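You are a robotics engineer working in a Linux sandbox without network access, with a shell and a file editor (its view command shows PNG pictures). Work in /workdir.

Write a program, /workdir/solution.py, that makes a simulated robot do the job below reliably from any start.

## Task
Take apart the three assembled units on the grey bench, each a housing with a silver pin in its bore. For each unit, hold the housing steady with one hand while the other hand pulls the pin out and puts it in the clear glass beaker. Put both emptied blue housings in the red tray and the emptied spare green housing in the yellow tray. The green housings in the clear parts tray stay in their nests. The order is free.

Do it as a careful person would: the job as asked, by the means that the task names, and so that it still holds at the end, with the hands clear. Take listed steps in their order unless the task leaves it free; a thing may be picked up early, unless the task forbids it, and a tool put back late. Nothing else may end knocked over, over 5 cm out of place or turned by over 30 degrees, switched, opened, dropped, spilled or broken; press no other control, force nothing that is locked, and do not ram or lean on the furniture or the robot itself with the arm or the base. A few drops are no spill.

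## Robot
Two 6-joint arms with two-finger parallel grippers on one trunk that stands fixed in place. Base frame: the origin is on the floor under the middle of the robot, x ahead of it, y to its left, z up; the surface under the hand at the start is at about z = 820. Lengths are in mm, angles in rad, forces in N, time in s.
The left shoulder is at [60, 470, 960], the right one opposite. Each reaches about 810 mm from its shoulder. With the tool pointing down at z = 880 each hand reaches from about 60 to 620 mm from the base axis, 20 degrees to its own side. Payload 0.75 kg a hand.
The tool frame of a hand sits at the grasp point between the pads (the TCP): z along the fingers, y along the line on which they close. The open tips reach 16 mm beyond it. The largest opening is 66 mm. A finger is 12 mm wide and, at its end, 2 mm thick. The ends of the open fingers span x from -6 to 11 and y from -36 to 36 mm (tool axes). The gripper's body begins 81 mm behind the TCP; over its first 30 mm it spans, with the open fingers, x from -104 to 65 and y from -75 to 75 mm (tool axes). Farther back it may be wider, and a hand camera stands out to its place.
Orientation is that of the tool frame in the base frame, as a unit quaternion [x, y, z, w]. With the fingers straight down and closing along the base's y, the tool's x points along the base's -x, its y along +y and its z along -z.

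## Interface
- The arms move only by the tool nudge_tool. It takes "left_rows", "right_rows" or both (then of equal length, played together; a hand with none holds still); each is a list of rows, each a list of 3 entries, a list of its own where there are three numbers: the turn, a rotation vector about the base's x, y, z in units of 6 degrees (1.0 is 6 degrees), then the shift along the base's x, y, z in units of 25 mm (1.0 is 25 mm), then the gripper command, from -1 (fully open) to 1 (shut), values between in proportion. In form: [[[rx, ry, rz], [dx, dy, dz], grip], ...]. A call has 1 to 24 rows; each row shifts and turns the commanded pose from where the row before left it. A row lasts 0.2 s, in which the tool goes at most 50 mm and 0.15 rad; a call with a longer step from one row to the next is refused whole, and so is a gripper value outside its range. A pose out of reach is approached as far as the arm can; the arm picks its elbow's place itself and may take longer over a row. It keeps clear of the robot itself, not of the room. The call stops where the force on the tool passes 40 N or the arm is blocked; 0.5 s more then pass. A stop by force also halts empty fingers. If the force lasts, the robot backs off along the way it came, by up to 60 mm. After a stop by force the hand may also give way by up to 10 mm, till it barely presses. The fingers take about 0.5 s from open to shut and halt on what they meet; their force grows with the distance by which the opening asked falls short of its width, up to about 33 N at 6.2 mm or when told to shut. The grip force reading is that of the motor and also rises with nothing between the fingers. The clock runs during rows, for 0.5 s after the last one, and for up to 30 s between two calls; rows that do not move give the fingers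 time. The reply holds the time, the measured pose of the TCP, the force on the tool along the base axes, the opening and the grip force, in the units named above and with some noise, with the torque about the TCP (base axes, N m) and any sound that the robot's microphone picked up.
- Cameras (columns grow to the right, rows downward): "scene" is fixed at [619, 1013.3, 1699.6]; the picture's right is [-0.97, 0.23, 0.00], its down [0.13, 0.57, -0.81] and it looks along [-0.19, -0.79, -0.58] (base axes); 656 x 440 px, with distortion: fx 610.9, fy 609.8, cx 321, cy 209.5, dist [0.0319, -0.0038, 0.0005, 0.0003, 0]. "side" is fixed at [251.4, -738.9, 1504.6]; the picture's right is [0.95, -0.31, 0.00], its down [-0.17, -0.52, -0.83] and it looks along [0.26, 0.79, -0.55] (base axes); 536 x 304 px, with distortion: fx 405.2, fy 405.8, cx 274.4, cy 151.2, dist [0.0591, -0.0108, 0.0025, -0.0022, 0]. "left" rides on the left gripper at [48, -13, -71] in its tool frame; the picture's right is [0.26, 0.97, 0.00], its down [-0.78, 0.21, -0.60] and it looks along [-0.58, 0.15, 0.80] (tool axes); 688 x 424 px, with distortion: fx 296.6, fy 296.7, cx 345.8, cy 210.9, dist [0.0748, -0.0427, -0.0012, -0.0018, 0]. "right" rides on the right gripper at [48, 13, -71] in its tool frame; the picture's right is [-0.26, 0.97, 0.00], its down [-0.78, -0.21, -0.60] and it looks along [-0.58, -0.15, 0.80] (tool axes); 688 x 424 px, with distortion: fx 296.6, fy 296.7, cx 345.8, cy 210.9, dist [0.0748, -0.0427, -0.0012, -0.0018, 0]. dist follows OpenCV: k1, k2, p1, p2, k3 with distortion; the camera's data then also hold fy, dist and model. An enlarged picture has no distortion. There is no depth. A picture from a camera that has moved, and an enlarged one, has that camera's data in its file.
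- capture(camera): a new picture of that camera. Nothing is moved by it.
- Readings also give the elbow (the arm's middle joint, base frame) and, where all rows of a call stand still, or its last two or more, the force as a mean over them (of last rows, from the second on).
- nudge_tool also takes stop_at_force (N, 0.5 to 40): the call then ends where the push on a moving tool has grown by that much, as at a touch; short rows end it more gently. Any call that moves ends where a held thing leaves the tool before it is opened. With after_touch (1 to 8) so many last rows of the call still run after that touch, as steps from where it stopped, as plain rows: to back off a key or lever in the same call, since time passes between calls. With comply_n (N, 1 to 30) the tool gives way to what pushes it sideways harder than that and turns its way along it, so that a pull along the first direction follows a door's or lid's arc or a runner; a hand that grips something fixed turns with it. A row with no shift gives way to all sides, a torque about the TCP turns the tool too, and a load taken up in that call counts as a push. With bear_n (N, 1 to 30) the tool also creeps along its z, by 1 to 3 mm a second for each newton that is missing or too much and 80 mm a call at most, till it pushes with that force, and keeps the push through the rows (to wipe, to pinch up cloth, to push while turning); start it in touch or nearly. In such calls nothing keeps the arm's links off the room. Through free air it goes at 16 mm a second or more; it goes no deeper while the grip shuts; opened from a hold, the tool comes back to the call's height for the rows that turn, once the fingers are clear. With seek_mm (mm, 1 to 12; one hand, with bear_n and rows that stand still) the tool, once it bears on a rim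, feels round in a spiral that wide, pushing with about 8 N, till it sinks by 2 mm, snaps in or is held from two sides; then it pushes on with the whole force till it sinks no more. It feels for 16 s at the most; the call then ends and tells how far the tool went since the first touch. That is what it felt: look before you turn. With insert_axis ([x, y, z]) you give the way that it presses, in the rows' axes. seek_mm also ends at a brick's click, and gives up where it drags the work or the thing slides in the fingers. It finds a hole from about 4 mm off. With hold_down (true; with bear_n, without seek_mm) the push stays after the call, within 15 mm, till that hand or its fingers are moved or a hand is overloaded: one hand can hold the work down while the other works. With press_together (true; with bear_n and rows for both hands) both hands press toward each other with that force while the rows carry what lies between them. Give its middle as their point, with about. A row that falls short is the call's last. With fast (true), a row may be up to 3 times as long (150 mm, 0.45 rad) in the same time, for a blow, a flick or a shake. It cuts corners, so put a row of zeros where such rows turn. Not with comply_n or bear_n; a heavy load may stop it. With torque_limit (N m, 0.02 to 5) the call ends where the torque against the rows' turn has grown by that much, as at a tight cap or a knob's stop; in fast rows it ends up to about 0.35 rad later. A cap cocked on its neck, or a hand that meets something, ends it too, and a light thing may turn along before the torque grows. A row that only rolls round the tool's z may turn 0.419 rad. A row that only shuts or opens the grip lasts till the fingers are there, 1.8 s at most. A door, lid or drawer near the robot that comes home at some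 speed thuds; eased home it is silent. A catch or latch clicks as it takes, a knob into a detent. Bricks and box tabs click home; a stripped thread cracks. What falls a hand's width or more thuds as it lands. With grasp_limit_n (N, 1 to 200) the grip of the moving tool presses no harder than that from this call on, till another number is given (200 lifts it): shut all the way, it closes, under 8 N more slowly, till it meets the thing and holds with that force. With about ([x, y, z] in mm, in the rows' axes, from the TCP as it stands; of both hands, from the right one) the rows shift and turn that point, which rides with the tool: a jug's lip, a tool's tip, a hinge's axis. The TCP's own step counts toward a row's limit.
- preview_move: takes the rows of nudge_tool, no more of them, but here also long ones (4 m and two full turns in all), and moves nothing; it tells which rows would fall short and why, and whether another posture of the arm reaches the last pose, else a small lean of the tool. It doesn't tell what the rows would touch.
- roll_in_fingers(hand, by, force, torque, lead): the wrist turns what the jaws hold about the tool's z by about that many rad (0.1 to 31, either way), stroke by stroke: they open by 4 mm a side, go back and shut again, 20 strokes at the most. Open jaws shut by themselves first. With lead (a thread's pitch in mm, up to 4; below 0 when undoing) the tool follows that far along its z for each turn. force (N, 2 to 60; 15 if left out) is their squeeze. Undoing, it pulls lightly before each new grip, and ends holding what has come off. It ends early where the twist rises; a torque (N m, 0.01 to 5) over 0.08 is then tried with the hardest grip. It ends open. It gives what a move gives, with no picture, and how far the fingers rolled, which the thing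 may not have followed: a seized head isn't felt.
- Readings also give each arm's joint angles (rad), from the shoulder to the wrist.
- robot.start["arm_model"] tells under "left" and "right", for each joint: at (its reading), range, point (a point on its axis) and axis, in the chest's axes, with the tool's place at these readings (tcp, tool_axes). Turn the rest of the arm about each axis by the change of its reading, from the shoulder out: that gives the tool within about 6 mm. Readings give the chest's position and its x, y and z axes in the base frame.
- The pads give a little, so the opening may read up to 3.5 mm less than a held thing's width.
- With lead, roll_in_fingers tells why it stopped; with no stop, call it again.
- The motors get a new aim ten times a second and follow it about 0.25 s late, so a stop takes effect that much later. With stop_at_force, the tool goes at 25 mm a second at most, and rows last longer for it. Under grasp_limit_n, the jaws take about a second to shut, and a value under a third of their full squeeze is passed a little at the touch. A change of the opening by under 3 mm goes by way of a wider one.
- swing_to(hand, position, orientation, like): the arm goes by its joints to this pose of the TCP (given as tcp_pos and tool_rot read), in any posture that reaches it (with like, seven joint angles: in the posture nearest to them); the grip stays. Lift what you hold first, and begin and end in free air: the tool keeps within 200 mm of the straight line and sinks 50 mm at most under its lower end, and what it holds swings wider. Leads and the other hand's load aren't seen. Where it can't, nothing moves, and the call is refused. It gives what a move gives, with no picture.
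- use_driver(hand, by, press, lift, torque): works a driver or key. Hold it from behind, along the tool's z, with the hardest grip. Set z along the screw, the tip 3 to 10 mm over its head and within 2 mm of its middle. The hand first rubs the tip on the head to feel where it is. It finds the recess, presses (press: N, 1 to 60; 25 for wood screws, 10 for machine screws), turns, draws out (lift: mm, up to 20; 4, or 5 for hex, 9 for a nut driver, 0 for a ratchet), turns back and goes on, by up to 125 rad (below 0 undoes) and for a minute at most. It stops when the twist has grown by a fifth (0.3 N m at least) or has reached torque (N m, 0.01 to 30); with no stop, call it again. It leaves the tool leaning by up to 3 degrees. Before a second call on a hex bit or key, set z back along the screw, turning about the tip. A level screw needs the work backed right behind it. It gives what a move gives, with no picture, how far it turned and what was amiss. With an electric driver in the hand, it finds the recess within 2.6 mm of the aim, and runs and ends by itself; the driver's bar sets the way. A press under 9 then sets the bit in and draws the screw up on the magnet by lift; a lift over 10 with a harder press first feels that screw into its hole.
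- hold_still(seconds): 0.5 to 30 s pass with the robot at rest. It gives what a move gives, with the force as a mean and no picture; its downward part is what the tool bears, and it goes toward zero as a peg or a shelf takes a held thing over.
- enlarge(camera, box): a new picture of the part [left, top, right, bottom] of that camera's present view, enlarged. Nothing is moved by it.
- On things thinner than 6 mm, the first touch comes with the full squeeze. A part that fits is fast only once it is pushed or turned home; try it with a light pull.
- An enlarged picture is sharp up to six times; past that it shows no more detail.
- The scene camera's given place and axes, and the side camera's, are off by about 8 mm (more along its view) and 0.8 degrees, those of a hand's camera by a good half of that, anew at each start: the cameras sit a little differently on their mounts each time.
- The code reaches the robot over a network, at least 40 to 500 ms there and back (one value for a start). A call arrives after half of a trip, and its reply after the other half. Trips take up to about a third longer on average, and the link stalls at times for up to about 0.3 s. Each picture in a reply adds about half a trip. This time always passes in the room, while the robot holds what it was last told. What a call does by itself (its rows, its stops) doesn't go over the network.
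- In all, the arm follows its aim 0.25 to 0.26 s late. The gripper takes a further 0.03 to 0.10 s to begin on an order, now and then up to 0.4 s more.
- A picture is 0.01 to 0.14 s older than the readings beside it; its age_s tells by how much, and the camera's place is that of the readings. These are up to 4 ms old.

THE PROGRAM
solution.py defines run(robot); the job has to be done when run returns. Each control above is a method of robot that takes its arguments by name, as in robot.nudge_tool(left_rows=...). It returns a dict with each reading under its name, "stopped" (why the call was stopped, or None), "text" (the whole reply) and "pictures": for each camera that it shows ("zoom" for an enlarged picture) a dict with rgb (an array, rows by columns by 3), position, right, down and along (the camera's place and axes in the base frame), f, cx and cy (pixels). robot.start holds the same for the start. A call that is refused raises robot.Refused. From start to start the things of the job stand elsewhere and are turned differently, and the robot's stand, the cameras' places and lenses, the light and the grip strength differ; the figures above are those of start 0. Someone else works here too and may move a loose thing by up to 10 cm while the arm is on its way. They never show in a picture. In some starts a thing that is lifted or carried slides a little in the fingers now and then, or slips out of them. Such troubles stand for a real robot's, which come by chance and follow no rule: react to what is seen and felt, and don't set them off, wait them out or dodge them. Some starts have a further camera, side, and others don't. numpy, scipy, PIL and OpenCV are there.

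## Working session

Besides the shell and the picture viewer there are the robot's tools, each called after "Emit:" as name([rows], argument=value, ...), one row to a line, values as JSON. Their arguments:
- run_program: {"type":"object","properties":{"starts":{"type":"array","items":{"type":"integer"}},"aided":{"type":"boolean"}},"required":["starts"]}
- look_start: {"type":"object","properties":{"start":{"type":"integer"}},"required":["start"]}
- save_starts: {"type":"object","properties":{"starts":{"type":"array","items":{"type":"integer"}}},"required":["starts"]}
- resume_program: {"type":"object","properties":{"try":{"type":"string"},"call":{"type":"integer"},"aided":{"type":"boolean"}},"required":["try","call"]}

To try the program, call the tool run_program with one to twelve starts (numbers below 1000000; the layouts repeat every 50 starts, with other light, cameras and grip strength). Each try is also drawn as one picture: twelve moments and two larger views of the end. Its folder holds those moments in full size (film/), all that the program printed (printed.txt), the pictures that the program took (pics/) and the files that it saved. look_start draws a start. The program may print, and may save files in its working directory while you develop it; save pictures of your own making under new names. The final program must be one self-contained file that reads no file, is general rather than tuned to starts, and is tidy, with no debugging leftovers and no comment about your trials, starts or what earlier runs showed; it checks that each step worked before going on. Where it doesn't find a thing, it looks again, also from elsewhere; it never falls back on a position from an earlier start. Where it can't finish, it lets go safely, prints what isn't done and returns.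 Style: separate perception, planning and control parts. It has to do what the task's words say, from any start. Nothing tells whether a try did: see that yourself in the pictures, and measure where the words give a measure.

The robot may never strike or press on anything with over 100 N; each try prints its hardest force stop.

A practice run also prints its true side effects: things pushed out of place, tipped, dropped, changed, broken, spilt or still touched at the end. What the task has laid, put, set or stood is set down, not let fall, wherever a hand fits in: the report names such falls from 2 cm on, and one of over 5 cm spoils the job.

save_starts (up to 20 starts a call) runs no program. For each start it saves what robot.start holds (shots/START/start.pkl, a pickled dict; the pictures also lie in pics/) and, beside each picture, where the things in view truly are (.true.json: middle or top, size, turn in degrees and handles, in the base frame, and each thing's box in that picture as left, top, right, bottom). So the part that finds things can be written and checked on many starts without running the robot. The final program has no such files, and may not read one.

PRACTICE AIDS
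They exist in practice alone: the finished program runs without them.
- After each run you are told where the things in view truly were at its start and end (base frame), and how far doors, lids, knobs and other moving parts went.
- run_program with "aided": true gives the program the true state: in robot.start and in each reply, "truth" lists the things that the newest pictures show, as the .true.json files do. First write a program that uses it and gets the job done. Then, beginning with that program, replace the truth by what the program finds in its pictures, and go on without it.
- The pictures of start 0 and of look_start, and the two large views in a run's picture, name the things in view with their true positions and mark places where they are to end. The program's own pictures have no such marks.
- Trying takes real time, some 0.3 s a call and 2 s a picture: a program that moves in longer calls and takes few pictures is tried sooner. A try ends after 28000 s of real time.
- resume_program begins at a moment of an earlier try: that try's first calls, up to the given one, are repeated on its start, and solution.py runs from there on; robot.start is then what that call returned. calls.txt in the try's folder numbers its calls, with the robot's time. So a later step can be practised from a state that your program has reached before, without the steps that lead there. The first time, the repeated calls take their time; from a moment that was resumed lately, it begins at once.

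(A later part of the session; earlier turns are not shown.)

```bash
cd /workdir; cat src/e_plan.py
```

```text
# ======================================================================================
# Planning: room to move
# ======================================================================================

LOWEST_JOINTS = np.array([-170.0, -90.0, 14.0, -168.0, 8.0, -172.0])
HIGHEST_JOINTS = np.array([170.0, 80.5, 163.0, 168.0, 124.0, 172.0])
CLUTTER_HEIGHT = 68.0  # of the switch boxes and plugs that stand beside the trays
BARE_AHEAD, BARE_ASIDE = 125.0, 255.0  # how far from the units' middle the bench is free of them
EXTENT = {"blue": (29, 24, 57), "green": (29, 24, 48), "beaker": (40, 40, 95),
          "red": (63, 95, 35), "yellow": (63, 95, 35)}
TRAVEL_GAP = 22.0


def skin(corners, spacing):
    """Points spread over the surface of a convex part."""
    points = []
    for first, second, third in corners[ConvexHull(corners).simplices]:
        count = int(max(length(second - first), length(third - first), length(third - second)) / spacing * 1.5) + 1
        points += [first + (i * (second - first) + j * (third - first)) / count
                   for i in range(count + 1) for j in range(count + 1 - i)]
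    points = np.vstack([corners, points])
    return points[np.unique(np.round(points / spacing), axis=0, return_index=True)[1]]


@functools.lru_cache(maxsize=None)
def hand_skin(side):
    """Surface points of a shut hand in the tool frame, and which way each moves as it opens."""
    parts = [(skin(part, 9.0), 0) for part in body_parts(side)]
    parts += [(skin(part, spacing), sign)
              for sign in (-1, 1) for part, spacing in zip(finger_parts(sign), (3.5, 8.0))]
    return (np.vstack([points for points, _ in parts]),
            np.concatenate([np.full(len(points), sign) for points, sign in parts]))


def hand_points(arm, opening):
    points, signs = hand_skin(arm.side)
    return points + np.outer(signs, [0, opening / 2, 0])


FOREARM_SKIN = np.vstack([circle(30.0, z, 10) for z in np.arange(0, FOREARM + 30, 20)])
HOUSING_SKIN = {colour: np.vstack([skin(part, 6.0) for part in SOLIDS[colour]]) for colour in TRAY_FOR}
PIN_SKIN = {colour: skin(PIN_SOLID[colour], 6.0) for colour in TRAY_FOR}


def load_skin(load):
    return load.grip.place((HOUSING_SKIN if load.housing else PIN_SKIN)[load.colour])


def arm_cloud(arm, posture, opening):
    """The hand and forearm, ready for distance queries."""
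    forearm = arm.linkage.forearm(posture + arm.errors[:6]).place(FOREARM_SKIN)
    return cKDTree(np.vstack([arm.pose_at(posture).place(hand_points(arm, opening)), forearm]))


def thing_gap(thing, points):
    """The least distance of points, given in a thing's frame, from its walls and top."""
    def prism(sideways, top):
        above = points[:, 2] - top
        return (np.hypot(np.maximum(sideways, 0), np.maximum(above, 0))
                + np.minimum(np.maximum(sideways, above), 0)).min()

    radius = np.hypot(points[:, 0], points[:, 1])
    if thing.kind == "beaker":
        return prism(np.maximum(BEAKER_BORE - radius, radius - BEAKER_SPOUT), BEAKER_HEIGHT + 1)
    if thing.kind not in TRAY_FOR:
        inset = TRAY_TAPER * np.clip(1 - points[:, 2] / TRAY_HEIGHT, 0, 1) + 1
        return prism(np.abs(rectangle_gap(points, TRAY_WIDTH, TRAY_LENGTH, 12) + inset) - 1.5, TRAY_HEIGHT)
    return min(prism(rectangle_gap(points, FLANGE_LENGTH, FLANGE_WIDTH, 8), FLANGE_HEIGHT),
               prism(radius - BOSS_RADIUS[thing.kind], BOSS_HEIGHT[thing.kind]),
               prism(radius - PIN_RADIUS, PIN_LENGTH[thing.kind] * thing.with_pin))


def allowed(posture, spare=4.0):
    return bool(np.all(posture > LOWEST_JOINTS + spare) and np.all(posture < HIGHEST_JOINTS - spare / 2))


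def strain(posture):
    """Grows as the elbow or the wrist comes close to straight, where the arm is hard to steer."""
    return max(0, 40 - posture[2]) / 10 + max(0, 34 - posture[2]) / 2 + max(0, 28 - posture[4]) / 10 + abs(posture[3]) / 200


def straight(arm, poses, step=12.0):
    """The postures that take the fingertips along straight lines from the first pose to the last."""
    postures = []
    for start, end in zip(poses, poses[1:]):
        tips = start.place(TIPS)
        shift, rotation = end.place(TIPS) - tips, turn_between(start.R, end.R)
        count = int(max(length(shift), 3 * length(rotation)) / step) + 1
        postures += [arm.posture_for(start.turned(share * rotation, tips).shifted(share * shift))
                     for share in np.arange(1, count + 1) / count]
    return postures


class Room:
    """The space that one arm has among the things and, if asked, beside the other arm."""

    def __init__(self, world, arm, without=(), beside_other=False):
        self.arm, self.row = arm, world.row
        self.things = [(thing, thing.footing) for thing in world.things
                       if thing not in without and not thing.carried]
        self.trays = [tray.footing for tray in world.all_of(*TRAY_FOR.values())]
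        other = world.other(arm)
        self.partner = arm_cloud(other, other.posture, other.opening) if beside_other else None

    def gap(self, pose, opening, load=None, airborne=False):
        """The hand's clearance, up to 30. Unless airborne, its fingertips and load may be on the bench."""
        own = hand_points(self.arm, opening)
        points = pose.place(own if load is None else np.vstack([own, load]))
        heights = points[:, 2] if airborne else points[:len(own)][own[:, 2] < -25, 2]
        gaps = [30.0, heights.min() - BENCH]
        if self.partner is not None:
            gaps.append(self.partner.query(points, distance_upper_bound=30)[0].min())
        low = points[points[:, 2] < BENCH + BEAKER_HEIGHT + 30]
        for thing, footing in self.things:
            local = footing.local(low)
            close = (np.abs(local) < np.add(EXTENT[thing.kind], 30)).all(1)
            if close.any():
                gaps.append(thing_gap(thing, local[close]))
        return min(min(gaps), self.clutter_gap(low))

    def clutter_gap(self, points):
        """Away from the units and outside the trays, the bench is not known to be bare."""
        if self.row is not None:
            ahead, aside = (points[:, :2] - self.row).T
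            points = points[(ahead > BARE_AHEAD) & (np.abs(aside) > BARE_ASIDE)]
        for tray in self.trays if len(points) else ():
            points = points[rectangle_gap(tray.local(points), TRAY_WIDTH, TRAY_LENGTH, 12) > 15]
        return points[:, 2].min(initial=np.inf) - BENCH - CLUTTER_HEIGHT

    def admits(self, pose):
        """Whether the hand, as it is now, can wait in this pose."""
        load = self.arm.load and load_skin(self.arm.load)
        return self.effort([pose]) < np.inf and self.gap(pose, self.arm.opening, load, airborne=True) > 12

    def effort(self, poses):
        """The arm's strain in these poses; infinite if one of them is out of reach."""
        postures = [self.arm.posture_for(pose) for pose in poses]
        return max(map(strain, postures)) if all(map(allowed, postures)) else np.inf

    def cost(self, poses, opening, least, load=None):
        """The strain and risk of a straight path; infinite if out of reach or with less than the least gap."""
        if self.effort(poses) == np.inf or self.gap(poses[-1], opening, load) < least:
            return np.inf
        postures = [self.arm.posture_for(poses[0])] + straight(self.arm, poses, 20.0)
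        if not all(map(allowed, postures)) or np.abs(np.diff(postures, axis=0)).max() > 35:
            return np.inf
        narrowest = np.inf
        for posture in postures[::-1]:
            narrowest = min(narrowest, self.gap(self.arm.pose_at(posture), opening, load))
            if narrowest < least:
                return np.inf
        return max(map(strain, postures)) + max(0, least + 8 - narrowest) / 4


def parked(arm):
    """A posture in which the arm hides nothing and is in nobody's way."""
    return np.array([-55.0 * arm.side, -20.0, 108.0, 0.0, 85.0, 0.0])


def route(world, arm, goal):
    """Postures that take the arm through free air to a goal posture."""
    room = Room(world, arm, beside_other=True)
    load = load_skin(arm.load) if arm.load else None

    def gap(posture):
        return room.gap(arm.pose_at(posture), arm.opening, load, airborne=True)

    def between(start, end):
        points = [arm.pose_at(posture).p for posture in np.linspace(start, end, 6)]
        distance = np.linalg.norm(np.diff(points, axis=0), axis=1).sum()
        return list(np.linspace(start, end, int(max(distance / 28, np.abs(end - start).max() / 5)) + 2)[1:])

    def raised(posture, angle):
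        return [posture - [0, angle, 0, 0, 0, 0]] if angle else []

    needed = min(TRAVEL_GAP, gap(arm.posture) - 2, gap(goal) - 2)
    best = (-np.inf, None)
    for detour in ([], [parked(arm)]):
        for first, last in ((0, 0), (0, 8), (8, 0), (8, 8), (16, 16), (26, 26)):
            stops = [arm.posture] + raised(arm.posture, first) + detour + raised(goal, last) + [goal]
            postures = [posture for pair in zip(stops, stops[1:]) for posture in between(*pair)]
            narrowest = min(map(gap, postures))
            if narrowest >= needed:
                return postures
            best = max(best, (narrowest, postures), key=lambda option: option[0])
    if best[0] < min(6.0, needed - 4):
        raise Setback(f"the {arm.name} arm has no free way")
    return best[1]


# ======================================================================================
# Planning: grips and placements
# ======================================================================================

FLANGE_GRIP, FLANGE_TILT = 15.5, 46.0  # how far before the bore the holder's fingertips stay; its lean
PIN_GRIP = 9.0  # how far below its top a pin is gripped
PIN_TILTS = (42, 47, 52, 57, 62)  # a steeper hand would meet the holder
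PIN_OPENING, BOSS_OPENING, RELEASE_OPENING = 46.0, 58.0, 29.5
PULL = 14.0  # how far a pin's foot is lifted above the bore
# How far from the beaker's axis a pin's foot is let go, and its lean. The empty beaker is light and
# must not be struck; later the wall steadies each pin.
FIRST_DROP, LATER_DROP = (12.0, 3.0), (20.0, 8.0)


@dataclass(eq=False)
class Reach:
    """An arm's way to a thing: tool poses in the frame of the thing's footing. The hand looks from the
    first stop, works at the last, and leaves by way of the exits."""
    arm: Arm
    stops: list
    opening: float
    cost: float
    exits: tuple = ()


def cheapest(options, work_out):
    """The cheapest result of work_out(*details) over (bound, *details); no result costs less than its bound."""
    best = None
    for bound, *details in sorted(options, key=lambda option: option[0]):
        if bound == np.inf or (best and bound > best.cost - 0.15):
            break
        result = work_out(*details)
        if result and result.cost < (best.cost if best else np.inf):
            best = result
    return best


def hand_pose(point, heading, tilt, at=PADS):
    """The tool with its point `at` on a world point and its fingers leaning toward a heading."""
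    axes = turn([0, 0, heading]) @ turn([0, 180 - tilt, 0])
    return Pose(point - axes @ at, axes)


def holding_upright(grip, point, heading):
    """The tool that faces a heading and has what it holds at `grip` upright on a point."""
    held = grip.inverse()
    return standing(*point[:2], heading + 90 - bearing(held.R[:, 1]), point[2]) @ held


def headings(arm, point, widest, step):
    """Headings round the one straight away from the shoulder."""
    return bearing(point - arm.linkage.shoulder) + np.arange(-widest, widest + 1, step)


def approach(room, footing, grasp, opening, extra=0.0, least=6.0):
    """A reach that ends in a grasp pose and starts where the hand's camera shows the thing."""
    ahead, standoff = grasp.R[:, 2], max(0, grasp.place(TIPS)[2] - footing.p[2] - 10)
    near = grasp.shifted(12 * UP - 22 * ahead)
    cost = room.cost([near, grasp], opening, least)

    def work_out(hover, effort):
        if room.cost([hover, near], opening, least + 3) < np.inf:
            stops = [footing.inverse() @ pose for pose in (hover, near, grasp)]
            return Reach(room.arm, stops, opening, effort + extra)
        return None

    options = []
    for rank, (lean, back, up) in enumerate(((16, 70, 25), (8, 80, 22), (16, 40, 65), (0, 85, 15), (6, 20, 80))):
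        hover = grasp.turned(lean * grasp.R[:, 1], grasp.place(TIPS)).shifted(up * UP - (back + standoff) * ahead)
        effort = max(cost, room.effort([hover])) + 0.3 * rank
        options.append((effort + extra, hover, effort))
    return cheapest(options, work_out)


def lookouts(world, arm, tool, point):
    """Poses, turned much like this one, in which the camera shows a point clear of the fingers and load."""
    room, row = Room(world, arm, beside_other=True), -0.46 if arm.load else -0.34

    def lookout(across, lean):
        leaning, ray = tool.turned(lean * tool.R[:, 1], point), np.array([across * arm.side, row, 1.0])
        return leaning.shifted(point - (leaning @ arm.mount).place(180 * ray / length(ray)))

    choices = ((lookout(across, lean) for lean in (12, 6, 0, -6)) for across in (-0.3, 0.53))
    return [pose for poses in choices for pose in itertools.islice(filter(room.admits, poses), 1)]


def in_line_with(footing, hand):
    """A housing's footing once the fingers have turned its flange square to them."""
    return standing(*footing.p[:2], footing.yaw + wrap(bearing(hand.R[:, 2]) - footing.yaw, 180), footing.p[2])


def plan_hold(world, arm, unit, footing):
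    """The way to pinch one end of the flange, which leaves the pin free for the other hand."""
    room = Room(world, arm, [unit])
    options = []
    for end, skew in itertools.product((0, 180), (0, -7, 7, -13, 13)):
        heading = footing.yaw + end + skew
        if abs(wrap(heading + 90 * arm.side)) < 75:
            tips = footing.p - FLANGE_GRIP * along(heading) + (FLANGE_HEIGHT + 3.5) * UP
            grasp = hand_pose(tips, heading, FLANGE_TILT, TIPS)
            options.append((room.effort([grasp]) + (skew / 10) ** 2, grasp, (skew / 10) ** 2))
    return cheapest(options, lambda grasp, extra: approach(room, footing, grasp, FULL_OPENING, extra))


def plan_pull(world, arm, unit, footing, hold, tilt_costs):
    """The way to grip the pin near its top and lift it clear of the bore, beside the holder."""
    room = Room(world, arm, [unit])
    holder = arm_cloud(hold.arm, hold.arm.posture_for(footing @ hold.stops[-1]), FLANGE_WIDTH)
    footing = in_line_with(footing, footing @ hold.stops[-1])
    hand = hand_points(arm, PIN_OPENING)
    point = footing.p + (PIN_LENGTH[unit.kind] - PIN_GRIP) * UP

    def crowding(poses):
        gap = min(holder.query(pose.place(hand), distance_upper_bound=21)[0].min() for pose in poses)
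        return max(0, 20 - gap) / 3 if gap > 11 else np.inf

    def work_out(grasp, exits, tilt):
        leaving = room.cost([grasp] + exits, 2 * PIN_RADIUS, 6.0, grasp.local(footing.place(PIN_SKIN[unit.kind])))
        reach = approach(room, footing, grasp, PIN_OPENING) if leaving < np.inf else None
        if reach:
            reach.cost = (max(reach.cost, leaving) + tilt_costs[tilt]
                          + crowding([footing @ pose for pose in reach.stops] + exits))
            reach.exits = [footing.inverse() @ pose for pose in exits]
        return reach

    options = []
    for tilt, heading in itertools.product(tilt_costs, headings(arm, point, 48, 12)):
        grasp = hand_pose(point, heading, tilt)
        lifted = grasp.shifted((BOSS_HEIGHT[unit.kind] + PULL) * UP)
        exits = [lifted, lifted.shifted(35 * UP - 30 * along(heading))]
        effort = room.effort([grasp] + exits)
        if effort < np.inf:
            options.append((effort + tilt_costs[tilt] + crowding([grasp]), grasp, exits, tilt))
    return cheapest(options, work_out)


def free_spots(world, blocked=()):
    """Bearings along the beaker's wall, each with a cost for how tight it is for this pin or the next."""
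    def place(spot):
        return LATER_DROP[0] * along(spot)[:2]

    def room(spot, pins):
        return min([7.0] + [length(place(spot) - pin) - 2 * PIN_RADIUS for pin in pins])

    pins, spots = [pin.offset for pin in world.dropped], range(0, 360, 10)
    rooms = {spot: room(spot, pins) for spot in spots if all(abs(wrap(spot - bad)) > 25 for bad in blocked)}
    if len(pins) == 1:
        rooms = {spot: min(own, max(room(last, pins + [0.8 * place(spot)]) for last in spots))
                 for spot, own in rooms.items()}
    costs = {}
    for spot in sorted(rooms, key=rooms.get, reverse=True):
        if len(costs) < 6 and all(abs(wrap(spot - other)) > (15 if pins else 55) for other in costs):
            costs[spot] = 1.5 * (max(rooms.values()) - rooms[spot])
    return costs


def plan_drop(world, arm, colour, grip, spots, beside_other=False):
    """The way that lowers a pin, held at `grip` in the tool frame, deepest into the beaker.

    The pin leans inward as it is let go, so that it lands on its inner edge and rocks toward the wall.
    """
    beaker, (radius, pin_lean) = world.the("beaker"), LATER_DROP if world.dropped else FIRST_DROP
    centre = standing(*beaker.pose.p[:2])
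    room = Room(world, arm, [beaker], beside_other)
    pin = grip.place(PIN_SKIN[colour])
    fingers = hand_points(arm, RELEASE_OPENING)
    fingers = fingers[fingers[:, 2] > -60]

    def on_spot(spot, heading):
        foot = centre.p + radius * along(spot)
        return holding_upright(grip, foot, heading).turned(pin_lean * along(spot - 90), foot)

    def over_rim(heading, lean):
        upright = holding_upright(grip, centre.p + (BEAKER_HEIGHT + 15) * UP, heading)
        return upright.turned(-lean * upright.R[:, 1], upright.place(PADS))

    def work_out(spot, heading, foot, lean, extra):
        above, down = over_rim(heading, lean), on_spot(spot, heading).shifted(foot * UP)
        inside = down.shifted(max(8, 68 - foot) * UP)
        stops = [above.shifted(8 * UP - 60 * along(heading)), above, inside, down]
        cost = room.cost(stops, RELEASE_OPENING, 10.0, pin) + extra
        return Reach(arm, [centre.inverse() @ pose for pose in stops], RELEASE_OPENING, cost)

    options = []
    for spot, heading in itertools.product(spots, headings(arm, centre.p, 48, 12)):
        effort = room.effort([on_spot(spot, heading).shifted(68 * UP)])
        if effort == np.inf:
            continue
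        points, foot = centre.local(on_spot(spot, heading).place(fingers)), 80.0
        while foot > BEAKER_FLOOR + 2 and thing_gap(beaker, points + (foot - 2) * UP) > 2.5:
            foot -= 2
        for lean in (0, 6, 12):
            extra = spots[spot] + foot / 5 + lean / 8
            options.append((max(effort, room.effort([over_rim(heading, lean)])) + extra,
                            spot, heading, foot, lean, extra))
    return cheapest(options, work_out)


def boss_grasps(arm, housing, tilts):
    point = housing.footing.p + (FLANGE_HEIGHT + 10) * UP
    return [(hand_pose(point, heading, tilt), tilt) for tilt in tilts for heading in headings(arm, point, 60, 20)]


@dataclass(eq=False)
class Parting:
    """How a unit is taken apart; if there is a slide, it first takes the unit to the footing."""
    unit: Thing
    footing: Pose
    hold: Reach
    pull: Reach
    cost: float
    slide: Reach = None


class PartingPlanner:
    """Chooses the next unit, which hand holds it and which pulls, and where to slide it if need be."""

    def __init__(self, world, spots):
        self.world = world
        self.units = [unit for unit in world.all_of(*TRAY_FOR) if unit.with_pin]
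        self.tilt_costs = {}
        for colour, arm in itertools.product({unit.kind for unit in self.units}, world.arms.values()):
            drops = {tilt: plan_drop(world, arm, colour,
                                     hand_pose((PIN_LENGTH[colour] - PIN_GRIP) * UP, 0, tilt).inverse(),
                                     spots) for tilt in PIN_TILTS}
            risk = 5.0 if colour == "blue" and not world.dropped else 0.0  # only the short pin can lie flat
            self.tilt_costs[colour, arm] = {tilt: drop.cost + risk for tilt, drop in drops.items() if drop}

    def next(self):
        in_place = cheapest([(0, unit, unit.footing) for unit in self.units], self.at)
        if in_place and in_place.cost < self.least_cost(in_place.unit) + 7:
            return in_place
        return min(filter(None, (in_place, self.after_slide())), key=lambda parting: parting.cost, default=None)

    def least_cost(self, unit):
        return min((cost for arm in self.world.arms.values() for cost in self.tilt_costs[unit.kind, arm].values()),
                   default=np.inf)

    def at(self, unit, footing):
        def with_puller(puller):
            hold = plan_hold(self.world, self.world.other(puller), unit, footing)
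            pull = hold and plan_pull(self.world, puller, unit, footing, hold, self.tilt_costs[unit.kind, puller])
            return pull and Parting(unit, footing, hold, pull, hold.cost + pull.cost)

        return cheapest([(min(self.tilt_costs[unit.kind, arm].values(), default=np.inf), arm)
                         for arm in self.world.arms.values()], with_puller)

    def after_slide(self):
        def work_out(unit, goal, effort):
            parting = self.at(unit, goal) if self.free_to_slide(unit, goal) else None
            if parting:
                parting.slide, parting.cost = self.slide_grip(unit, goal), parting.cost + effort
            return parting if parting and parting.slide else None

        options = []
        for unit in self.units:
            start, square = unit.footing, wrap(90 - unit.footing.yaw, 180)
            for dx, dy, twist in itertools.product((0, -22, -44, 30), (0, -35, 35, -70, 70, -120, 120, -180, 180),
                                                   (square, square - 25, square + 25)):
                effort = 2 + length([dx, dy, twist]) / 40
                if start.p[0] + dx > self.world.row[0] - 50:
                    goal = standing(start.p[0] + dx, start.p[1] + dy, start.yaw + twist)
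                    options.append((self.least_cost(unit) + 2.5 + effort, unit, goal, effort))
        return cheapest(options, work_out)

    def free_to_slide(self, unit, goal):
        change = unit.footing.change_to(goal)
        points = np.vstack([unit.footing.varied(share * change).place(HOUSING_SKIN[unit.kind][::3])
                            for share in np.linspace(0.2, 1, 9)])
        return all(thing_gap(thing, thing.footing.local(points)) > 10
                   for thing in self.world.things if thing is not unit)

    def slide_grip(self, unit, goal):
        start = unit.footing

        def work_out(room, grasp):
            reach = approach(room, start, grasp, BOSS_OPENING)
            if reach:
                reach.cost += room.cost([grasp] + [goal @ pose for pose in reach.stops[::-1]], BOSS_OPENING, 6.0)
            return reach

        rooms = [Room(self.world, arm, [unit]) for arm in self.world.arms.values()]
        return cheapest([(room.effort([grasp]) + room.effort([goal @ start.inverse() @ grasp]), room, grasp)
                         for room in rooms for grasp, _ in boss_grasps(room.arm, unit, (15, 30))], work_out)


def plan_set_down(world, arm, housing, grip):
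    """The way that sets a housing, held at `grip` in the tool frame, on the floor of its tray."""
    tray = world.the(TRAY_FOR[housing.kind])
    footing = tray.footing
    room = Room(world, arm, [housing])
    load, opening = grip.place(HOUSING_SKIN[housing.kind]), 2 * BOSS_RADIUS[housing.kind] + 12
    more_to_come = any(not lies_in(other, tray) for other in world.all_of(housing.kind) if other is not housing)

    def work_out(stops):
        return Reach(arm, [footing.inverse() @ pose for pose in stops], opening, room.cost(stops, opening, 5.0, load))

    options = []
    for x, y in itertools.product((0, -12, 12, -21, 21), (-46, 46) if more_to_come else (0, -25, 25, -48, 48)):
        spot = footing.place([x, y, TRAY_FLOOR])
        for heading in headings(arm, spot, 60, 20):
            down = holding_upright(grip, spot, heading)
            stops = [down.shifted((TRAY_HEIGHT + 35) * UP - 25 * along(heading)), down.shifted((TRAY_HEIGHT + 12) * UP), down]
            options.append((room.effort(stops), stops))
    return cheapest(options, work_out)


def plan_pick_up(world, housing):
    """The grip on an empty housing's boss from which its tray can be reached best."""
    tray = world.the(TRAY_FOR[housing.kind])
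    for arm in sorted(world.arms.values(), key=lambda arm: length(tray.pose.p - arm.linkage.shoulder)):
        room = Room(world, arm, [housing])

        @functools.lru_cache(maxsize=None)
        def placing_cost(tilt):
            placing = plan_set_down(world, arm, housing, hand_pose((FLANGE_HEIGHT + 10) * UP, 0, tilt).inverse())
            return placing.cost if placing else np.inf

        def work_out(grasp):
            pick = approach(room, housing.footing, grasp, BOSS_OPENING)
            placing = pick and plan_set_down(world, arm, housing, pick.stops[-1].inverse())
            return placing and Reach(arm, pick.stops, pick.opening, pick.cost + placing.cost)

        best = cheapest([(room.effort([grasp]) + placing_cost(tilt) + 0.3, grasp)
                         for grasp, tilt in boss_grasps(arm, housing, (12, 22, 31, 39, 45))], work_out)
        if best:
            return best
    return None


def plan_put_aside(world, arm):
    """The way that stands a hand's load on a bare place of the bench."""
    room = Room(world, arm, beside_other=True)

    def work_out(stops):
        return Reach(arm, stops, FULL_OPENING, room.cost(stops, FULL_OPENING, 10.0, load_skin(arm.load)))

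    options = []
    for ahead, aside in itertools.product((0, -40), range(-200, 201, 40)):
        spot = np.r_[world.row + [ahead, aside], BENCH]
        for heading in headings(arm, spot, 40, 20):
            down = holding_upright(arm.load.grip, spot, heading)
            options.append((room.effort([down.shifted(70 * UP), down]), [down.shifted(70 * UP), down]))
    return cheapest(options, work_out)
```

```bash
cd /workdir; cat src/f_drive.py src/g_task.py
```

```text
# ======================================================================================
# Control: single motions
# ======================================================================================

ROW_SHIFT, ROW_TURN, ROWS_PER_CALL = 25.0, 6.0, 24  # a row's units, and the most rows in a call
LONGEST_SHIFT, LONGEST_TURN = 45.0, 7.5
STRETCHED = 35.0  # with the elbow bent less than this, friction alone can read as a stopping force
MOST_TRIM = 0.5  # of a joint's aim; it bounds the push of a hand that is blocked


def give(arm, posture):
    """How far weight takes each joint past its aim, and the play that friction leaves it either way."""
    levers = arm.linkage.levers(posture)
    return (np.array([0, 2.3, 1.0, 5.8, 3.3, 0]) * levers,
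            np.array([0.19, 0.59, 0.31, 0.21, 0.28, 0.28]) + np.array([0, 1.06, 0.56, 0, 0, 0]) * np.abs(levers))


def resting_aim(arm):
    """The commanded pose that just bears the arm's weight where it is."""
    return arm.linkage.tool(arm.posture - give(arm, arm.posture)[0])


class Driver:
    """Moves the arms and takes pictures, and keeps the world up to date with both."""

    def __init__(self, robot, world):
        self.robot, self.world = robot, world
        self.read(robot.start)
        self.grip, self.shut, self.aim, self.trim, self.trail, self.stated_mount = {}, {}, {}, {}, {}, {}
        for name, arm in world.arms.items():
            self.grip[arm], self.shut[arm] = -1.0, False
            self.aim[arm] = resting_aim(arm)  # the commanded pose
            self.trim[arm] = np.zeros(6)  # what the joints have lately needed beyond their give
            self.trail[arm] = []  # the poses by which the hand came in among the things
            camera = View(robot.start["pictures"][name], arm).stated
            arm.mount = self.stated_mount[arm] = arm.pose.inverse() @ camera

    def read(self, reply):
        for name, arm in self.world.arms.items():
            tool = Pose(np.array(reply[name + "_tcp_pos"], float),
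                        Rotation.from_quat(reply[name + "_tool_rot"]).as_matrix())
            self.world.arm_moved(arm, arm.linkage.posture(tool))
            arm.opening = reply[name + "_grip_width"]
        return reply

    def send(self, arm, aims, restarts=2):
        """Take the arm's aim through these poses."""
        steps = []
        for start, end in zip([self.aim[arm]] + aims, aims):
            change = start.change_to(end)
            parts = int(max(length(change[:3]) / LONGEST_TURN, length(change[3:]) / LONGEST_SHIFT)) + 1
            steps += [change / parts] * parts
        for first in range(0, len(steps), ROWS_PER_CALL):
            batch = steps[first:first + ROWS_PER_CALL]
            rows = [[(step[:3] / ROW_TURN).tolist(), (step[3:] / ROW_SHIFT).tolist(), self.grip[arm]]
                    for step in batch]
            try:
                reply = self.read(self.robot.nudge_tool(**{arm.name + "_rows": rows}))
            except self.robot.Refused as refusal:
                raise Setback(f"the {arm.name} arm refused a move: {refusal}") from refusal
            if reply["stopped"]:
                self.aim[arm], self.trim[arm] = resting_aim(arm), np.zeros(6)
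                if restarts and "force" in reply["stopped"] and arm.posture[2] < STRETCHED:
                    reached = np.argmin([length(aim.p - self.aim[arm].p) for aim in aims])
                    self.send(arm, aims[reached:], restarts - 1)
                    return
                raise Setback(f"the {arm.name} arm was {reply['stopped']}")
            self.aim[arm] = functools.reduce(Pose.varied, batch, self.aim[arm])

    def play(self, arm, postures):
        """Pass through postures, taking up each joint's play where it changes direction."""
        previous, (sag, play) = arm.posture, give(arm, arm.posture)
        lead = np.clip(arm.linkage.posture(self.aim[arm]) + sag - self.trim[arm] - previous, -play, play)
        self.trim[arm] *= np.exp(-np.abs(postures[-1] - previous).max() / 40)
        aims = []
        for posture in postures:
            sag, play = give(arm, posture)
            lead = np.clip(lead + 15 * (posture - previous), -play, play)
            aims.append(arm.linkage.tool(posture - sag + self.trim[arm] + lead))
            previous = posture
        self.send(arm, aims)

    def fly(self, arm, postures):
        """Move through free air, where any miss shows that the aim is not quite where it is reckoned."""
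        self.play(arm, postures)
        miss = arm.linkage.tool(postures[-1]).change_to(arm.linkage.tool(arm.posture))
        self.aim[arm] = self.aim[arm].varied(miss * (0.3 if length(miss[3:]) < 6 else 0.8))

    def go(self, arm, pose, within=None, step=12.0, tries=5):
        """Move the tool along a straight line, then close the gap that friction has left.

        Returns what remains of the gap at the fingertips.
        """
        for _ in range(1 + tries if within else 1):
            postures = straight(arm, [arm.pose, pose], step)
            if not all(allowed(posture, spare=0) for posture in postures):
                raise Setback(f"the {arm.name} arm cannot follow its path")
            self.play(arm, postures)
            self.trim[arm] = np.clip(self.trim[arm] + (postures[-1] - arm.posture) / 2, -MOST_TRIM, MOST_TRIM)
            miss = length(arm.pose.place(TIPS) - pose.place(TIPS))
            if within and miss < within and length(turn_between(arm.pose.R, pose.R)) < within:
                break
        return miss

    def advance(self, arm, pose, within, step=8.0):
        """Go in among the things, and remember the way back."""
        self.trail[arm].append(arm.pose)
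        if self.go(arm, pose, within, step) > within + 4:
            raise Setback(f"the {arm.name} hand did not get to its place")

    def retreat(self, arm):
        while self.trail[arm]:
            self.go(arm, self.trail[arm].pop(), within=6.0, step=10.0, tries=3)

    def relax(self, arm, share=1.0):
        """Give up a share of the push on what the hand touches."""
        self.trim[arm] *= 1 - share
        self.send(arm, [self.aim[arm].varied(share * self.aim[arm].change_to(resting_aim(arm)))])

    def touch_down(self, arm, depth):
        """Rest the hand lightly on what is less than this depth below."""
        goal = arm.pose.shifted(-depth * UP)
        for share in (0.7, 0.4, 0.2):
            self.go(arm, goal, step=4.0)
            touch = arm.pose.place(TIPS)[2]
            self.relax(arm, share)
            if arm.pose.place(TIPS)[2] < min(touch + 1, goal.place(TIPS)[2] + 0.8 * depth):
                return

    def aim_opening(self, arm, opening, shut=False):
        """Set the opening that the fingers take during the next move."""
        self.grip[arm], self.shut[arm] = 1 - 2 * opening / FULL_OPENING, shut

    def set_opening(self, arm, opening, shut=False):
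        """Open or shut the fingers; return the width at which they came to rest."""
        self.aim_opening(arm, opening, shut)
        self.send(arm, [self.aim[arm]])
        return arm.opening

    def picture(self, name):
        """A new view from a hand's camera or a fixed one."""
        picture = self.robot.capture(camera=name)["pictures"][name]
        if name not in SIDES:
            return View(picture, self.world.cameras[name])
        arm = self.world.arms[name]
        view = View(picture, arm)
        view.posture = arm.linkage.posture(view.stated @ self.stated_mount[arm].inverse())
        self.world.arm_moved(arm, view.posture)
        arm.hide_fingers(view)
        return view

    def close_up(self, name, point, reach):
        """An enlarged view from a fixed camera of what lies within reach of a point."""
        camera = self.world.cameras[name]
        size = camera.overview.size
        half = size / size[1] * min(reach * camera.overview.scale_at(point), size[1] / 2)
        middle = np.clip(camera.overview.pixels(point), half, size - half)
        corners = [int(value) for value in np.r_[middle - half, middle + half]]
        return View(self.robot.enlarge(camera=name, box=corners)["pictures"]["zoom"], camera)

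    def look(self, name):
        view = self.picture(name)
        self.world.observe(view)
        return view


# ======================================================================================
# Control: the steps of the job
# ======================================================================================

# The left hand's fingertips, heading and tilt for looking round; the right hand mirrors them.
LOOKOUTS = (((330, 120, 1000), -20, 0), ((330, -20, 990), -65, 20), ((380, 260, 990), -85, 25))
LOOKOUT_SHIFTS = ((0, 0, 0), (45, 35, 15), (-30, -35, 30))  # each survey looks from elsewhere
MOST_SETBACKS = 14


def grips(arm, width):
    """Whether the fingers rest on something this wide; their pads give a little."""
    return width - 4.5 < arm.opening < width + 3


class Job:
    def __init__(self, robot):
        self.world = World(robot.start)
        self.driver = Driver(robot, self.world)
        self.arms = list(self.world.arms.values())
        self.surveys = 0
        self.blocked = []  # the spots in the beaker at which the pin in hand has not gone down

    # ---- Getting about and looking ----

    def travel(self, arm, pose):
        if length(arm.pose.p - pose.p) > 12 or length(turn_between(arm.pose.R, pose.R)) > 4:
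            self.driver.fly(arm, route(self.world, arm, arm.posture_for(pose)))

    def park(self, arm):
        self.driver.retreat(arm)
        if np.abs(arm.posture - parked(arm)).max() > 8:
            self.driver.fly(arm, route(self.world, arm, parked(arm)))

    def look_round(self, arm):
        self.park(self.world.other(arm))
        views, shift = [], LOOKOUT_SHIFTS[self.surveys % len(LOOKOUT_SHIFTS)]
        for tips, heading, tilt in LOOKOUTS:
            self.travel(arm, hand_pose(np.add(tips, shift) * [1, arm.side, 1], heading * arm.side, tilt, TIPS))
            views.append(self.driver.picture(arm.name))
        self.park(arm)
        return views

    def survey(self):
        """Look at the bench with all cameras; the first survey also measures the hand cameras' mounts."""
        world = self.world
        own_views = {arm: self.look_round(arm) for arm in self.arms if not arm.load}
        views = [self.driver.look(name) for name in world.cameras]
        for arm, own in own_views.items():
            if not self.surveys:
                arm.mount, _ = fit_mount(own, arm.mount)
            present = arm.posture
            for view in own:
                world.arm_moved(arm, view.posture)
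                world.observe(view)
            world.arm_moved(arm, present)
            views += own
        world.find_beaker(views)
        self.surveys += 1
        if world.row is None and world.all_of(*TRAY_FOR):
            world.row = np.mean([unit.pose.p[:2] for unit in world.all_of(*TRAY_FOR)], 0)

    def look_into_beaker(self):
        """Find where the pins stand in the beaker; False if it is not where it was."""
        for beaker, name in itertools.product(self.world.all_of("beaker"), self.world.cameras):
            view = self.driver.close_up(name, beaker.pose.p + 55 * UP, 85)
            self.world.follow_beaker(view, beaker)
            if beaker.measured_in is view:
                self.world.follow_dropped(view)
                return True
        return False

    def take_stock(self):
        """Notice what has been moved, and search for what the fixed cameras do not show."""
        world = self.world
        if self.surveys:
            for arm in self.arms:
                self.park(arm)
            views = [self.driver.look(name) for name in world.cameras]
            needed = world.all_of(*TRAY_FOR.values()) + world.waiting()
            if self.look_into_beaker() and all(thing.seen_in in views for thing in needed):
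                return
        for _ in LOOKOUT_SHIFTS:
            self.survey()
            if not world.missing() or self.surveys > len(LOOKOUT_SHIFTS):
                break
        self.look_into_beaker()

    def watch(self, arm, thing, planned):
        """Look with a hand's camera; the thing must still be where the plan has it."""
        view = self.driver.look(arm.name)
        change = planned.change_to(thing.footing)
        if length(change[3:]) > 14 or length(change[:3]) > 8:
            raise Setback(f"the {thing} has been moved")
        return view

    def confirm(self, arm, thing, planned, poses, views_wanted=1):
        """Look from one pose after another till enough views have measured a thing."""
        views = []
        for pose in poses:
            if views_wanted:
                self.travel(arm, pose)
                views.append(self.watch(arm, thing, planned))
                views_wanted -= (thing.seen_in if thing.sort == "tray" else thing.measured_in) is views[-1]
        if thing.seen_in not in views:
            raise Setback(f"the {arm.name} hand's camera does not show the {thing}")

    def arrive(self, arm, thing, planned, pose):
        """Travel to a pose before a thing, and make sure of the thing's place."""
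        self.confirm(arm, thing, planned, [pose] + lookouts(self.world, arm, pose, planned.p + 10 * UP))
        self.travel(arm, pose)

    # ---- Gripping and letting go ----

    def reach_for(self, reach, thing, held=False):
        arm, planned = reach.arm, thing.footing
        hover, near, grasp = reach.stops
        self.driver.aim_opening(arm, reach.opening)
        self.arrive(arm, thing, planned, planned @ hover)
        self.driver.advance(arm, thing.footing @ near, within=3.0, step=12.0)
        if self.watch(arm, thing, planned) is not thing.seen_in and not held:
            raise Setback(f"the {thing} is no longer before the {arm.name} hand")
        self.driver.advance(arm, thing.footing @ grasp, within=1.5)

    def shut_on(self, arm, width, what):
        """Grip with full force, but close no farther than that needs: a miss then flings nothing away."""
        self.driver.set_opening(arm, width - 8.5, shut=True)
        if not grips(arm, width):
            raise Setback(f"the {arm.name} hand missed the {what}")

    def let_go(self, arm):
        """Open a hand that carries nothing, and take it out the way it came."""
        if not arm.load and self.driver.shut[arm]:
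            self.driver.set_opening(arm, min(FULL_OPENING, max(arm.opening + 20, PIN_OPENING)))
        self.driver.retreat(arm)

    def check_load(self, arm):
        if not grips(arm, arm.load.width):
            load, arm.load = arm.load, None
            if load.housing:
                load.housing.carried = False
            raise Setback(f"the {arm.name} hand lost its load")

    # ---- Taking a unit apart ----

    def slide(self, parting):
        unit, arm = parting.unit, parting.slide.arm
        self.reach_for(parting.slide, unit)
        self.shut_on(arm, 2 * BOSS_RADIUS[unit.kind], "housing")
        grip = arm.pose.inverse() @ unit.footing
        try:
            self.driver.go(arm, parting.footing @ grip.inverse(), within=2.0, step=6.0)
        finally:
            slid = arm.pose @ grip
            self.world.put(unit, standing(*slid.p[:2], slid.yaw), NUDGED)
            self.driver.trail[arm] = [unit.footing @ stop for stop in parting.slide.stops[:-1]]
        self.let_go(arm)
        self.driver.look(arm.name)

    def hold(self, reach, unit):
        self.reach_for(reach, unit)
        self.driver.touch_down(reach.arm, 4.5)
        self.world.estimator.loosen(unit, NUDGED)
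        self.shut_on(reach.arm, FLANGE_WIDTH, "flange")
        unit.base = unit.base.turned(wrap(in_line_with(unit.footing, reach.arm.pose).yaw - unit.pose.yaw) * UP, unit.base.p)

    def pull(self, reach, unit):
        arm = reach.arm
        self.reach_for(reach, unit, held=True)
        self.shut_on(arm, 2 * PIN_RADIUS, "pin")
        grasp, lifted, away = (unit.footing @ pose for pose in [reach.stops[-1]] + reach.exits)
        self.driver.go(arm, arm.pose.shifted(lifted.p - grasp.p), within=5.0, step=5.0)
        unit.with_pin, arm.load, self.blocked = False, Load(unit.kind, reach.stops[-1].inverse()), []
        self.driver.trail[arm] = [away]
        self.driver.retreat(arm)
        self.check_load(arm)

    def drop(self, reach):
        arm, beaker = reach.arm, self.world.the("beaker")
        before, above, inside, down = reach.stops
        planned, foot = beaker.footing, (down @ arm.load.grip).p

        def centre():
            return standing(*beaker.pose.p[:2])

        self.confirm(arm, beaker, planned, lookouts(self.world, arm, above, planned.p + BEAKER_HEIGHT * UP), 2)
        self.travel(arm, centre() @ before)
        self.check_load(arm)
        self.driver.advance(arm, centre() @ above, within=3.0, step=12.0)
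        self.driver.advance(arm, centre() @ inside, within=2.0)
        self.driver.trail[arm].append(arm.pose)
        self.driver.go(arm, centre() @ down, within=2.0, step=5.0, tries=1)
        self.check_load(arm)
        if arm.pose.p[2] > (centre() @ down).p[2] + 5:
            self.driver.relax(arm)
            self.blocked.append(bearing(foot))
            if len(self.blocked) < 3:
                raise Setback("the pin meets another in the beaker")
        self.driver.set_opening(arm, reach.opening)
        self.world.dropped.append(DroppedPin(arm.load.colour, 0.8 * foot[:2]))
        arm.load = None
        self.world.estimator.loosen(beaker, JOLTED)
        self.driver.retreat(arm)
        self.driver.look(arm.name)

    def plan_drop(self, arm, beside_other=False):
        spots = free_spots(self.world, self.blocked)
        return plan_drop(self.world, arm, arm.load.colour, arm.load.grip, spots, beside_other)

    def take_apart(self):
        parting = PartingPlanner(self.world, free_spots(self.world)).next()
        if not parting:
            raise Setback("no unit can be reached with both hands")
        if parting.slide:
            self.slide(parting)
            return
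        holder, puller = parting.hold.arm, parting.pull.arm
        self.hold(parting.hold, parting.unit)
        self.pull(parting.pull, parting.unit)
        dropping = self.plan_drop(puller, beside_other=True)
        if dropping:
            self.drop(dropping)
        self.park(puller)
        self.let_go(holder)
        self.driver.look(holder.name)

    # ---- Clearing a housing away ----

    def pick_up(self, housing):
        pick = plan_pick_up(self.world, housing)
        if not pick:
            raise Setback(f"a {housing} cannot be taken to its tray")
        arm = pick.arm
        self.reach_for(pick, housing)
        self.shut_on(arm, 2 * BOSS_RADIUS[housing.kind], "housing")
        housing.carried, arm.load = True, Load(housing.kind, pick.stops[-1].inverse(), housing)
        self.driver.trail[arm] = [arm.pose.shifted(65 * UP)]
        self.driver.retreat(arm)
        self.check_load(arm)
        self.set_down(arm)

    def set_down(self, arm):
        housing, tray = arm.load.housing, self.world.the(TRAY_FOR[arm.load.colour])
        placing, planned = plan_set_down(self.world, arm, housing, arm.load.grip), tray.footing
        if not placing:
            raise Setback(f"the {arm.name} hand cannot reach the {tray}")
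        look, above, down = placing.stops
        self.arrive(arm, tray, planned, planned @ look)
        self.check_load(arm)
        self.driver.advance(arm, tray.footing @ above, within=4.0, step=12.0)
        self.driver.advance(arm, tray.footing @ down, within=1.5)
        self.check_load(arm)
        self.driver.set_opening(arm, placing.opening)
        laid, housing.carried, arm.load = arm.pose @ arm.load.grip, False, None
        self.world.put(housing, standing(*laid.p[:2], laid.yaw, tray.pose.p[2] + TRAY_FLOOR), NUDGED)
        self.driver.retreat(arm)
        self.driver.look(arm.name)

    # ---- The whole job ----

    def next_step(self):
        """Do the most pressing thing that is left; False if there is none."""
        loaded, waiting = [arm for arm in self.arms if arm.load], self.world.waiting()
        empty = [housing for housing in waiting if not housing.with_pin]
        if loaded and loaded[0].load.housing:
            self.set_down(loaded[0])
        elif loaded:
            dropping = self.plan_drop(loaded[0])
            if not dropping:
                raise Setback(f"the {loaded[0].name} hand cannot reach the beaker")
            self.drop(dropping)
        elif empty:
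            self.pick_up(empty[0])
        elif waiting:
            self.take_apart()
        return bool(loaded or waiting)

    def clear_hands(self):
        for arm in sorted(self.arms, key=lambda arm: -arm.pose.p[2]):
            self.let_go(arm)
            self.park(arm)

    def work(self):
        setbacks = 0
        while setbacks < MOST_SETBACKS:
            try:
                if self.surveys:
                    self.clear_hands()
                self.take_stock()
                if not self.next_step():
                    break
            except Setback:
                setbacks += 2


def run(robot):
    Job(robot).work()
```

```bash
cd /workdir; cat src/z_dev.py; cat dev/tr.sh dev/drops.py dev/mk.sh; ls runs | tail -30
```

```text
# ---------------- development only ----------------
import pickle, time, traceback
np.set_printoptions(precision=1, suppress=True, linewidth=220)
KIND = {'bearing housing': 'blue', 'spare bearing housing': 'green', 'reject tray': 'red', 'hold tray': 'yellow', 'lab beaker': 'beaker'}
LOG = []
LINES = []
def say(*a):
    LINES.append(f'[{len(LOG)}] ' + ' '.join(str(x) for x in a))
    if VERBOSE: print(LINES[-1], flush=True)
VERBOSE = False
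class Tap:
    def __init__(s, robot):
        s.r = robot; s.start = robot.start; s.Refused = robot.Refused
    def __getattr__(s, name):
        def call(**kw):
            try: r = getattr(s.r, name)(**kw)
            except s.Refused as e:
                LOG.append((name, kw, str(e))); say('REFUSED', e); raise
            e = dict(r); e['pictures'] = {k: dict(p, rgb=cv2.imencode('.png', np.asarray(p['rgb'], np.uint8))[1]) for k, p in r.get('pictures', {}).items()} if name in ('capture', 'enlarge') else {}
            LOG.append((name, kw, e))
            if r.get('stopped'): say('STOP', r['stopped'])
            elif any(w in r.get('text', '') for w in ('sound', 'thud', 'click', 'heard')): say('SOUND', [l for l in r['text'].split('\n') if any(w in l for w in ('sound', 'thud', 'click', 'heard'))])
            return r
        return call
def truth_now():
    for name, kw, e in LOG[::-1]:
        if isinstance(e, dict) and e.get('truth'): return e['truth']
    return []
def vs_truth(thing):
    c = [t for t in truth_now() if KIND.get(t['name']) == thing.kind]
    if not c: return ''
    t = min(c, key=lambda t: length(np.array(t['centre'][:2]) - thing.pose.p[:2]))
    d = thing.pose.p[:2] - t['centre'][:2]
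    return f"d{d} y{wrap(thing.pose.yaw - t['yaw'], 180):.0f}" if thing.kind != 'beaker' else f'd{d}'
def wrapm(cls, name, after=None, before=None):
    f = getattr(cls, name)
    def g(*a, **k):
        if before: before(*a, **k)
        r = f(*a, **k)
        if after: after(r, *a, **k)
        return r
    setattr(cls, name, g)
def camname(view): return getattr(view.camera, 'name', 'fixed')
SNAP = {}
def snap(w, v, *a):
    SNAP[v.index] = dict(things=[(t.kind, t.base.p, t.base.R, t.errors.copy(), t.with_pin, t.carried, w.estimator.slots[t]) for t in w.things], row=w.row, dropped=[(p.colour, p.offset.copy(), p.hidden) for p in w.dropped],
        loads={n: (a.load.colour, a.load.grip.p, a.load.grip.R, w.things.index(a.load.housing) if a.load.housing else None) for n, a in w.arms.items() if a.load},
        arms={n: (a.errors.copy(), a.mount.p, a.mount.R, a.posture.copy(), a.opening) for n, a in w.arms.items()},
        cams={n: c.errors.copy() for n, c in w.cameras.items()}, cov=w.estimator.covariance.astype(np.float64).copy())
wrapm(View, '__init__', after=lambda r, v, *a, **k: setattr(v, 'index', len(LOG)))
wrapm(World, 'observe', before=snap, after=lambda r, w, v: say('  see', camname(v), f'#{v.index}', ' | '.join(f'{t.kind}{"" if t.measured_in is v else "?"} {t.pose.p} {vs_truth(t)}' for t in w.things if t.seen_in is v)))
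wrapm(World, 'find_beaker', after=lambda r, w, v: say('  beaker', [(t.pose.p, vs_truth(t)) for t in w.all_of('beaker')]))
wrapm(World, 'put', before=lambda w, t, p, s: say('  put', t.kind, t.pose.p, '->', p.p, round(p.yaw)))
_fit_mount = fit_mount
def fit_mount(views, nominal):
    m, share = _fit_mount(views, nominal); say('  mount', nominal.change_to(m), round(share, 2)); return m, share
def _setback(s, msg):
    Exception.__init__(s, msg); say('SETBACK', msg)
Setback.__init__ = _setback
for _n in [n for n, f in vars(Job).items() if callable(f) and not n.startswith('_') and n not in ('travel', 'park', 'reach_for', 'confirm', 'arrive', 'watch', 'check_load', 'shut_on', 'next_step', 'let_go', 'look_round', 'clear_hands', 'plan_drop', 'look_into_beaker')]:
    wrapm(Job, _n, before=lambda j, *a, _n=_n, **k: say(_n.upper(), *[getattr(x, 'name', None) or getattr(x, 'kind', None) or getattr(getattr(x, 'arm', None), 'name', '') for x in a], f'cpu {time.process_time():.0f}'))
wrapm(Driver, 'set_opening', after=lambda r, d, arm, o, **k: say('  opening', arm.name, o, '->', r))
GO = [0]
wrapm(Driver, 'go', before=lambda *a, **k: GO.__setitem__(0, len(LOG)), after=lambda r, d, arm, pose, within=None, *a, **k: within and within < 4 and say('  go', arm.name, f'x{len(LOG) - GO[0]} {r:.1f}', arm.pose.place(TIPS) - pose.place(TIPS)))
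def true_pins():
    T = truth_now(); B = [t for t in T if t['name'] == 'lab beaker']
    return [(np.subtract(t['centre'], B[0]['centre'][:2] + [820]).astype(int).tolist(), t['tilt']) for t in T if 'pin' in t['name']] if B else None
wrapm(World, 'follow_dropped', after=lambda r, w, v: w.dropped and say('  pins', [(p.offset.round().tolist(), not p.hidden) for p in w.dropped], 'true', [p for p in true_pins() or [] if length(p[0][:2]) < 40]))
wrapm(Driver, 'touch_down', before=lambda d, arm, depth: say('  touch from', arm.pose.place(TIPS)), after=lambda r, d, arm, depth: say('  touch to', arm.pose.place(TIPS), 'F', LOG[-2][2][arm.name + '_wrist_force'], LOG[-1][2][arm.name + '_wrist_force']))
def last_pins():
    out = {}
    for name, kw, e in LOG[::-1]:
        T = isinstance(e, dict) and e.get('truth') or []; B = [t for t in T if t['name'] == 'lab beaker']
        for kind, count in (('aluminium pin', 2), ('short aluminium pin', 1)):
            P = [t for t in T if t['name'] == kind]
            if B and len(P) == count and kind not in out: out[kind] = [f"r{length(np.subtract(t['centre'], B[0]['centre'])[:2]):.0f} z{t['centre'][2] - 820:.0f} t{t['tilt']}" for t in P]
    return sum(out.values(), [])
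_run = run
def run(robot):
    try: _run(Tap(robot))
    except Exception: say('CRASH', traceback.format_exc()); print('CRASH')
    finally:
        if not VERBOSE:
            print('PINS', last_pins())
            print([l[:90] for l in LINES if 'SETBACK' in l or 'SOUND' in l or 'STOP' in l])
            start = dict(robot.start)
            pickle.dump((start, LOG, SNAP), open('log.pkl', 'wb')); open('trace.txt', 'w').write('\n'.join(LINES) + '\n')
#!/bin/bash
# tr.sh run [from] : short trace
awk -v f=${2:-0} '{n=substr($1,2)+0} n>=f || $1 !~ /^\[/' /workdir/runs/$1*/trace.txt | grep -v 'REACH_FOR\|CONFIRM\|~~~\|\^\^\|r = f(\|in g$' | sed -E 's/ \[[-0-9. ]+\] d\[/ [/g; s/  +/ /g; s/\[ /[/g' | cut -c1-${3:-170}
import pickle,glob,sys,numpy as np
np.set_printoptions(precision=0,suppress=True,linewidth=200)
for d in sorted(sum([glob.glob(f'/workdir/runs/{r}*') for r in sys.argv[1:]],[])):
    try: start,log,snap=pickle.load(open(d+'/log.pkl','rb'))
    except Exception: continue
    import re
    for l in open(d+'/trace.txt'):
        m=re.match(r'\[(\d+)\]   opening (\w+) 29.5',l)
        if not m: continue
        i=int(m[1]); A=log[i-2][2].get('truth'); Z=log[min(i+2,len(log)-1)][2].get('truth')
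        if not A: continue
        def rel(T):
            B=[t for t in T if t['name']=='lab beaker']
            if not B: return None,[]
            B=np.array(B[0]['centre']); 
            return B,[(np.array(t['centre'])-[B[0],B[1],820],t['tilt'],t['name'][0]) for t in T if 'pin' in t['name'] and np.hypot(*(np.array(t['centre'])-B)[:2])<36]
        B,P=rel(A); B2,Q=rel(Z)
        if B is None or B2 is None: continue
        f=lambda P:' '.join(f"{n}(r{np.hypot(*p[:2]):.0f} b{np.degrees(np.arctan2(p[1],p[0])):.0f} z{p[2]:.0f} t{t})" for p,t,n in P)
        q=log[i-2][2][m[2]+'_tool_rot']; from scipy.spatial.transform import Rotation as R; z=R.from_quat(q).as_matrix()[:,2]
        print(d[-11:],i,m[2][0],f'h{np.degrees(np.arctan2(z[1],z[0])):.0f}',f(P),'=>',f(Q),(B2-B)[:2])
#!/bin/bash
# mk.sh [final]
cd /workdir
if [ "$1" = final ]; then cat src/[a-y]_*.py > solution.py; else cat src/[a-z]_*.py > solution.py; fi
python -m py_compile solution.py && rm -rf __pycache__ && wc -l solution.py
014_start0
015_start0
016_start0
016_start1
016_start2
016_start3
017_start0
017_start1
017_start2
017_start4
017_start5
017_start6
018_start0
018_start3
018_start4
018_start7
018_start8
018_start9
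019_start10
019_start11
019_start12
019_start13
019_start14
019_start15
019_start16
019_start17
019_start18
019_start19
019_start20
019_start21
```

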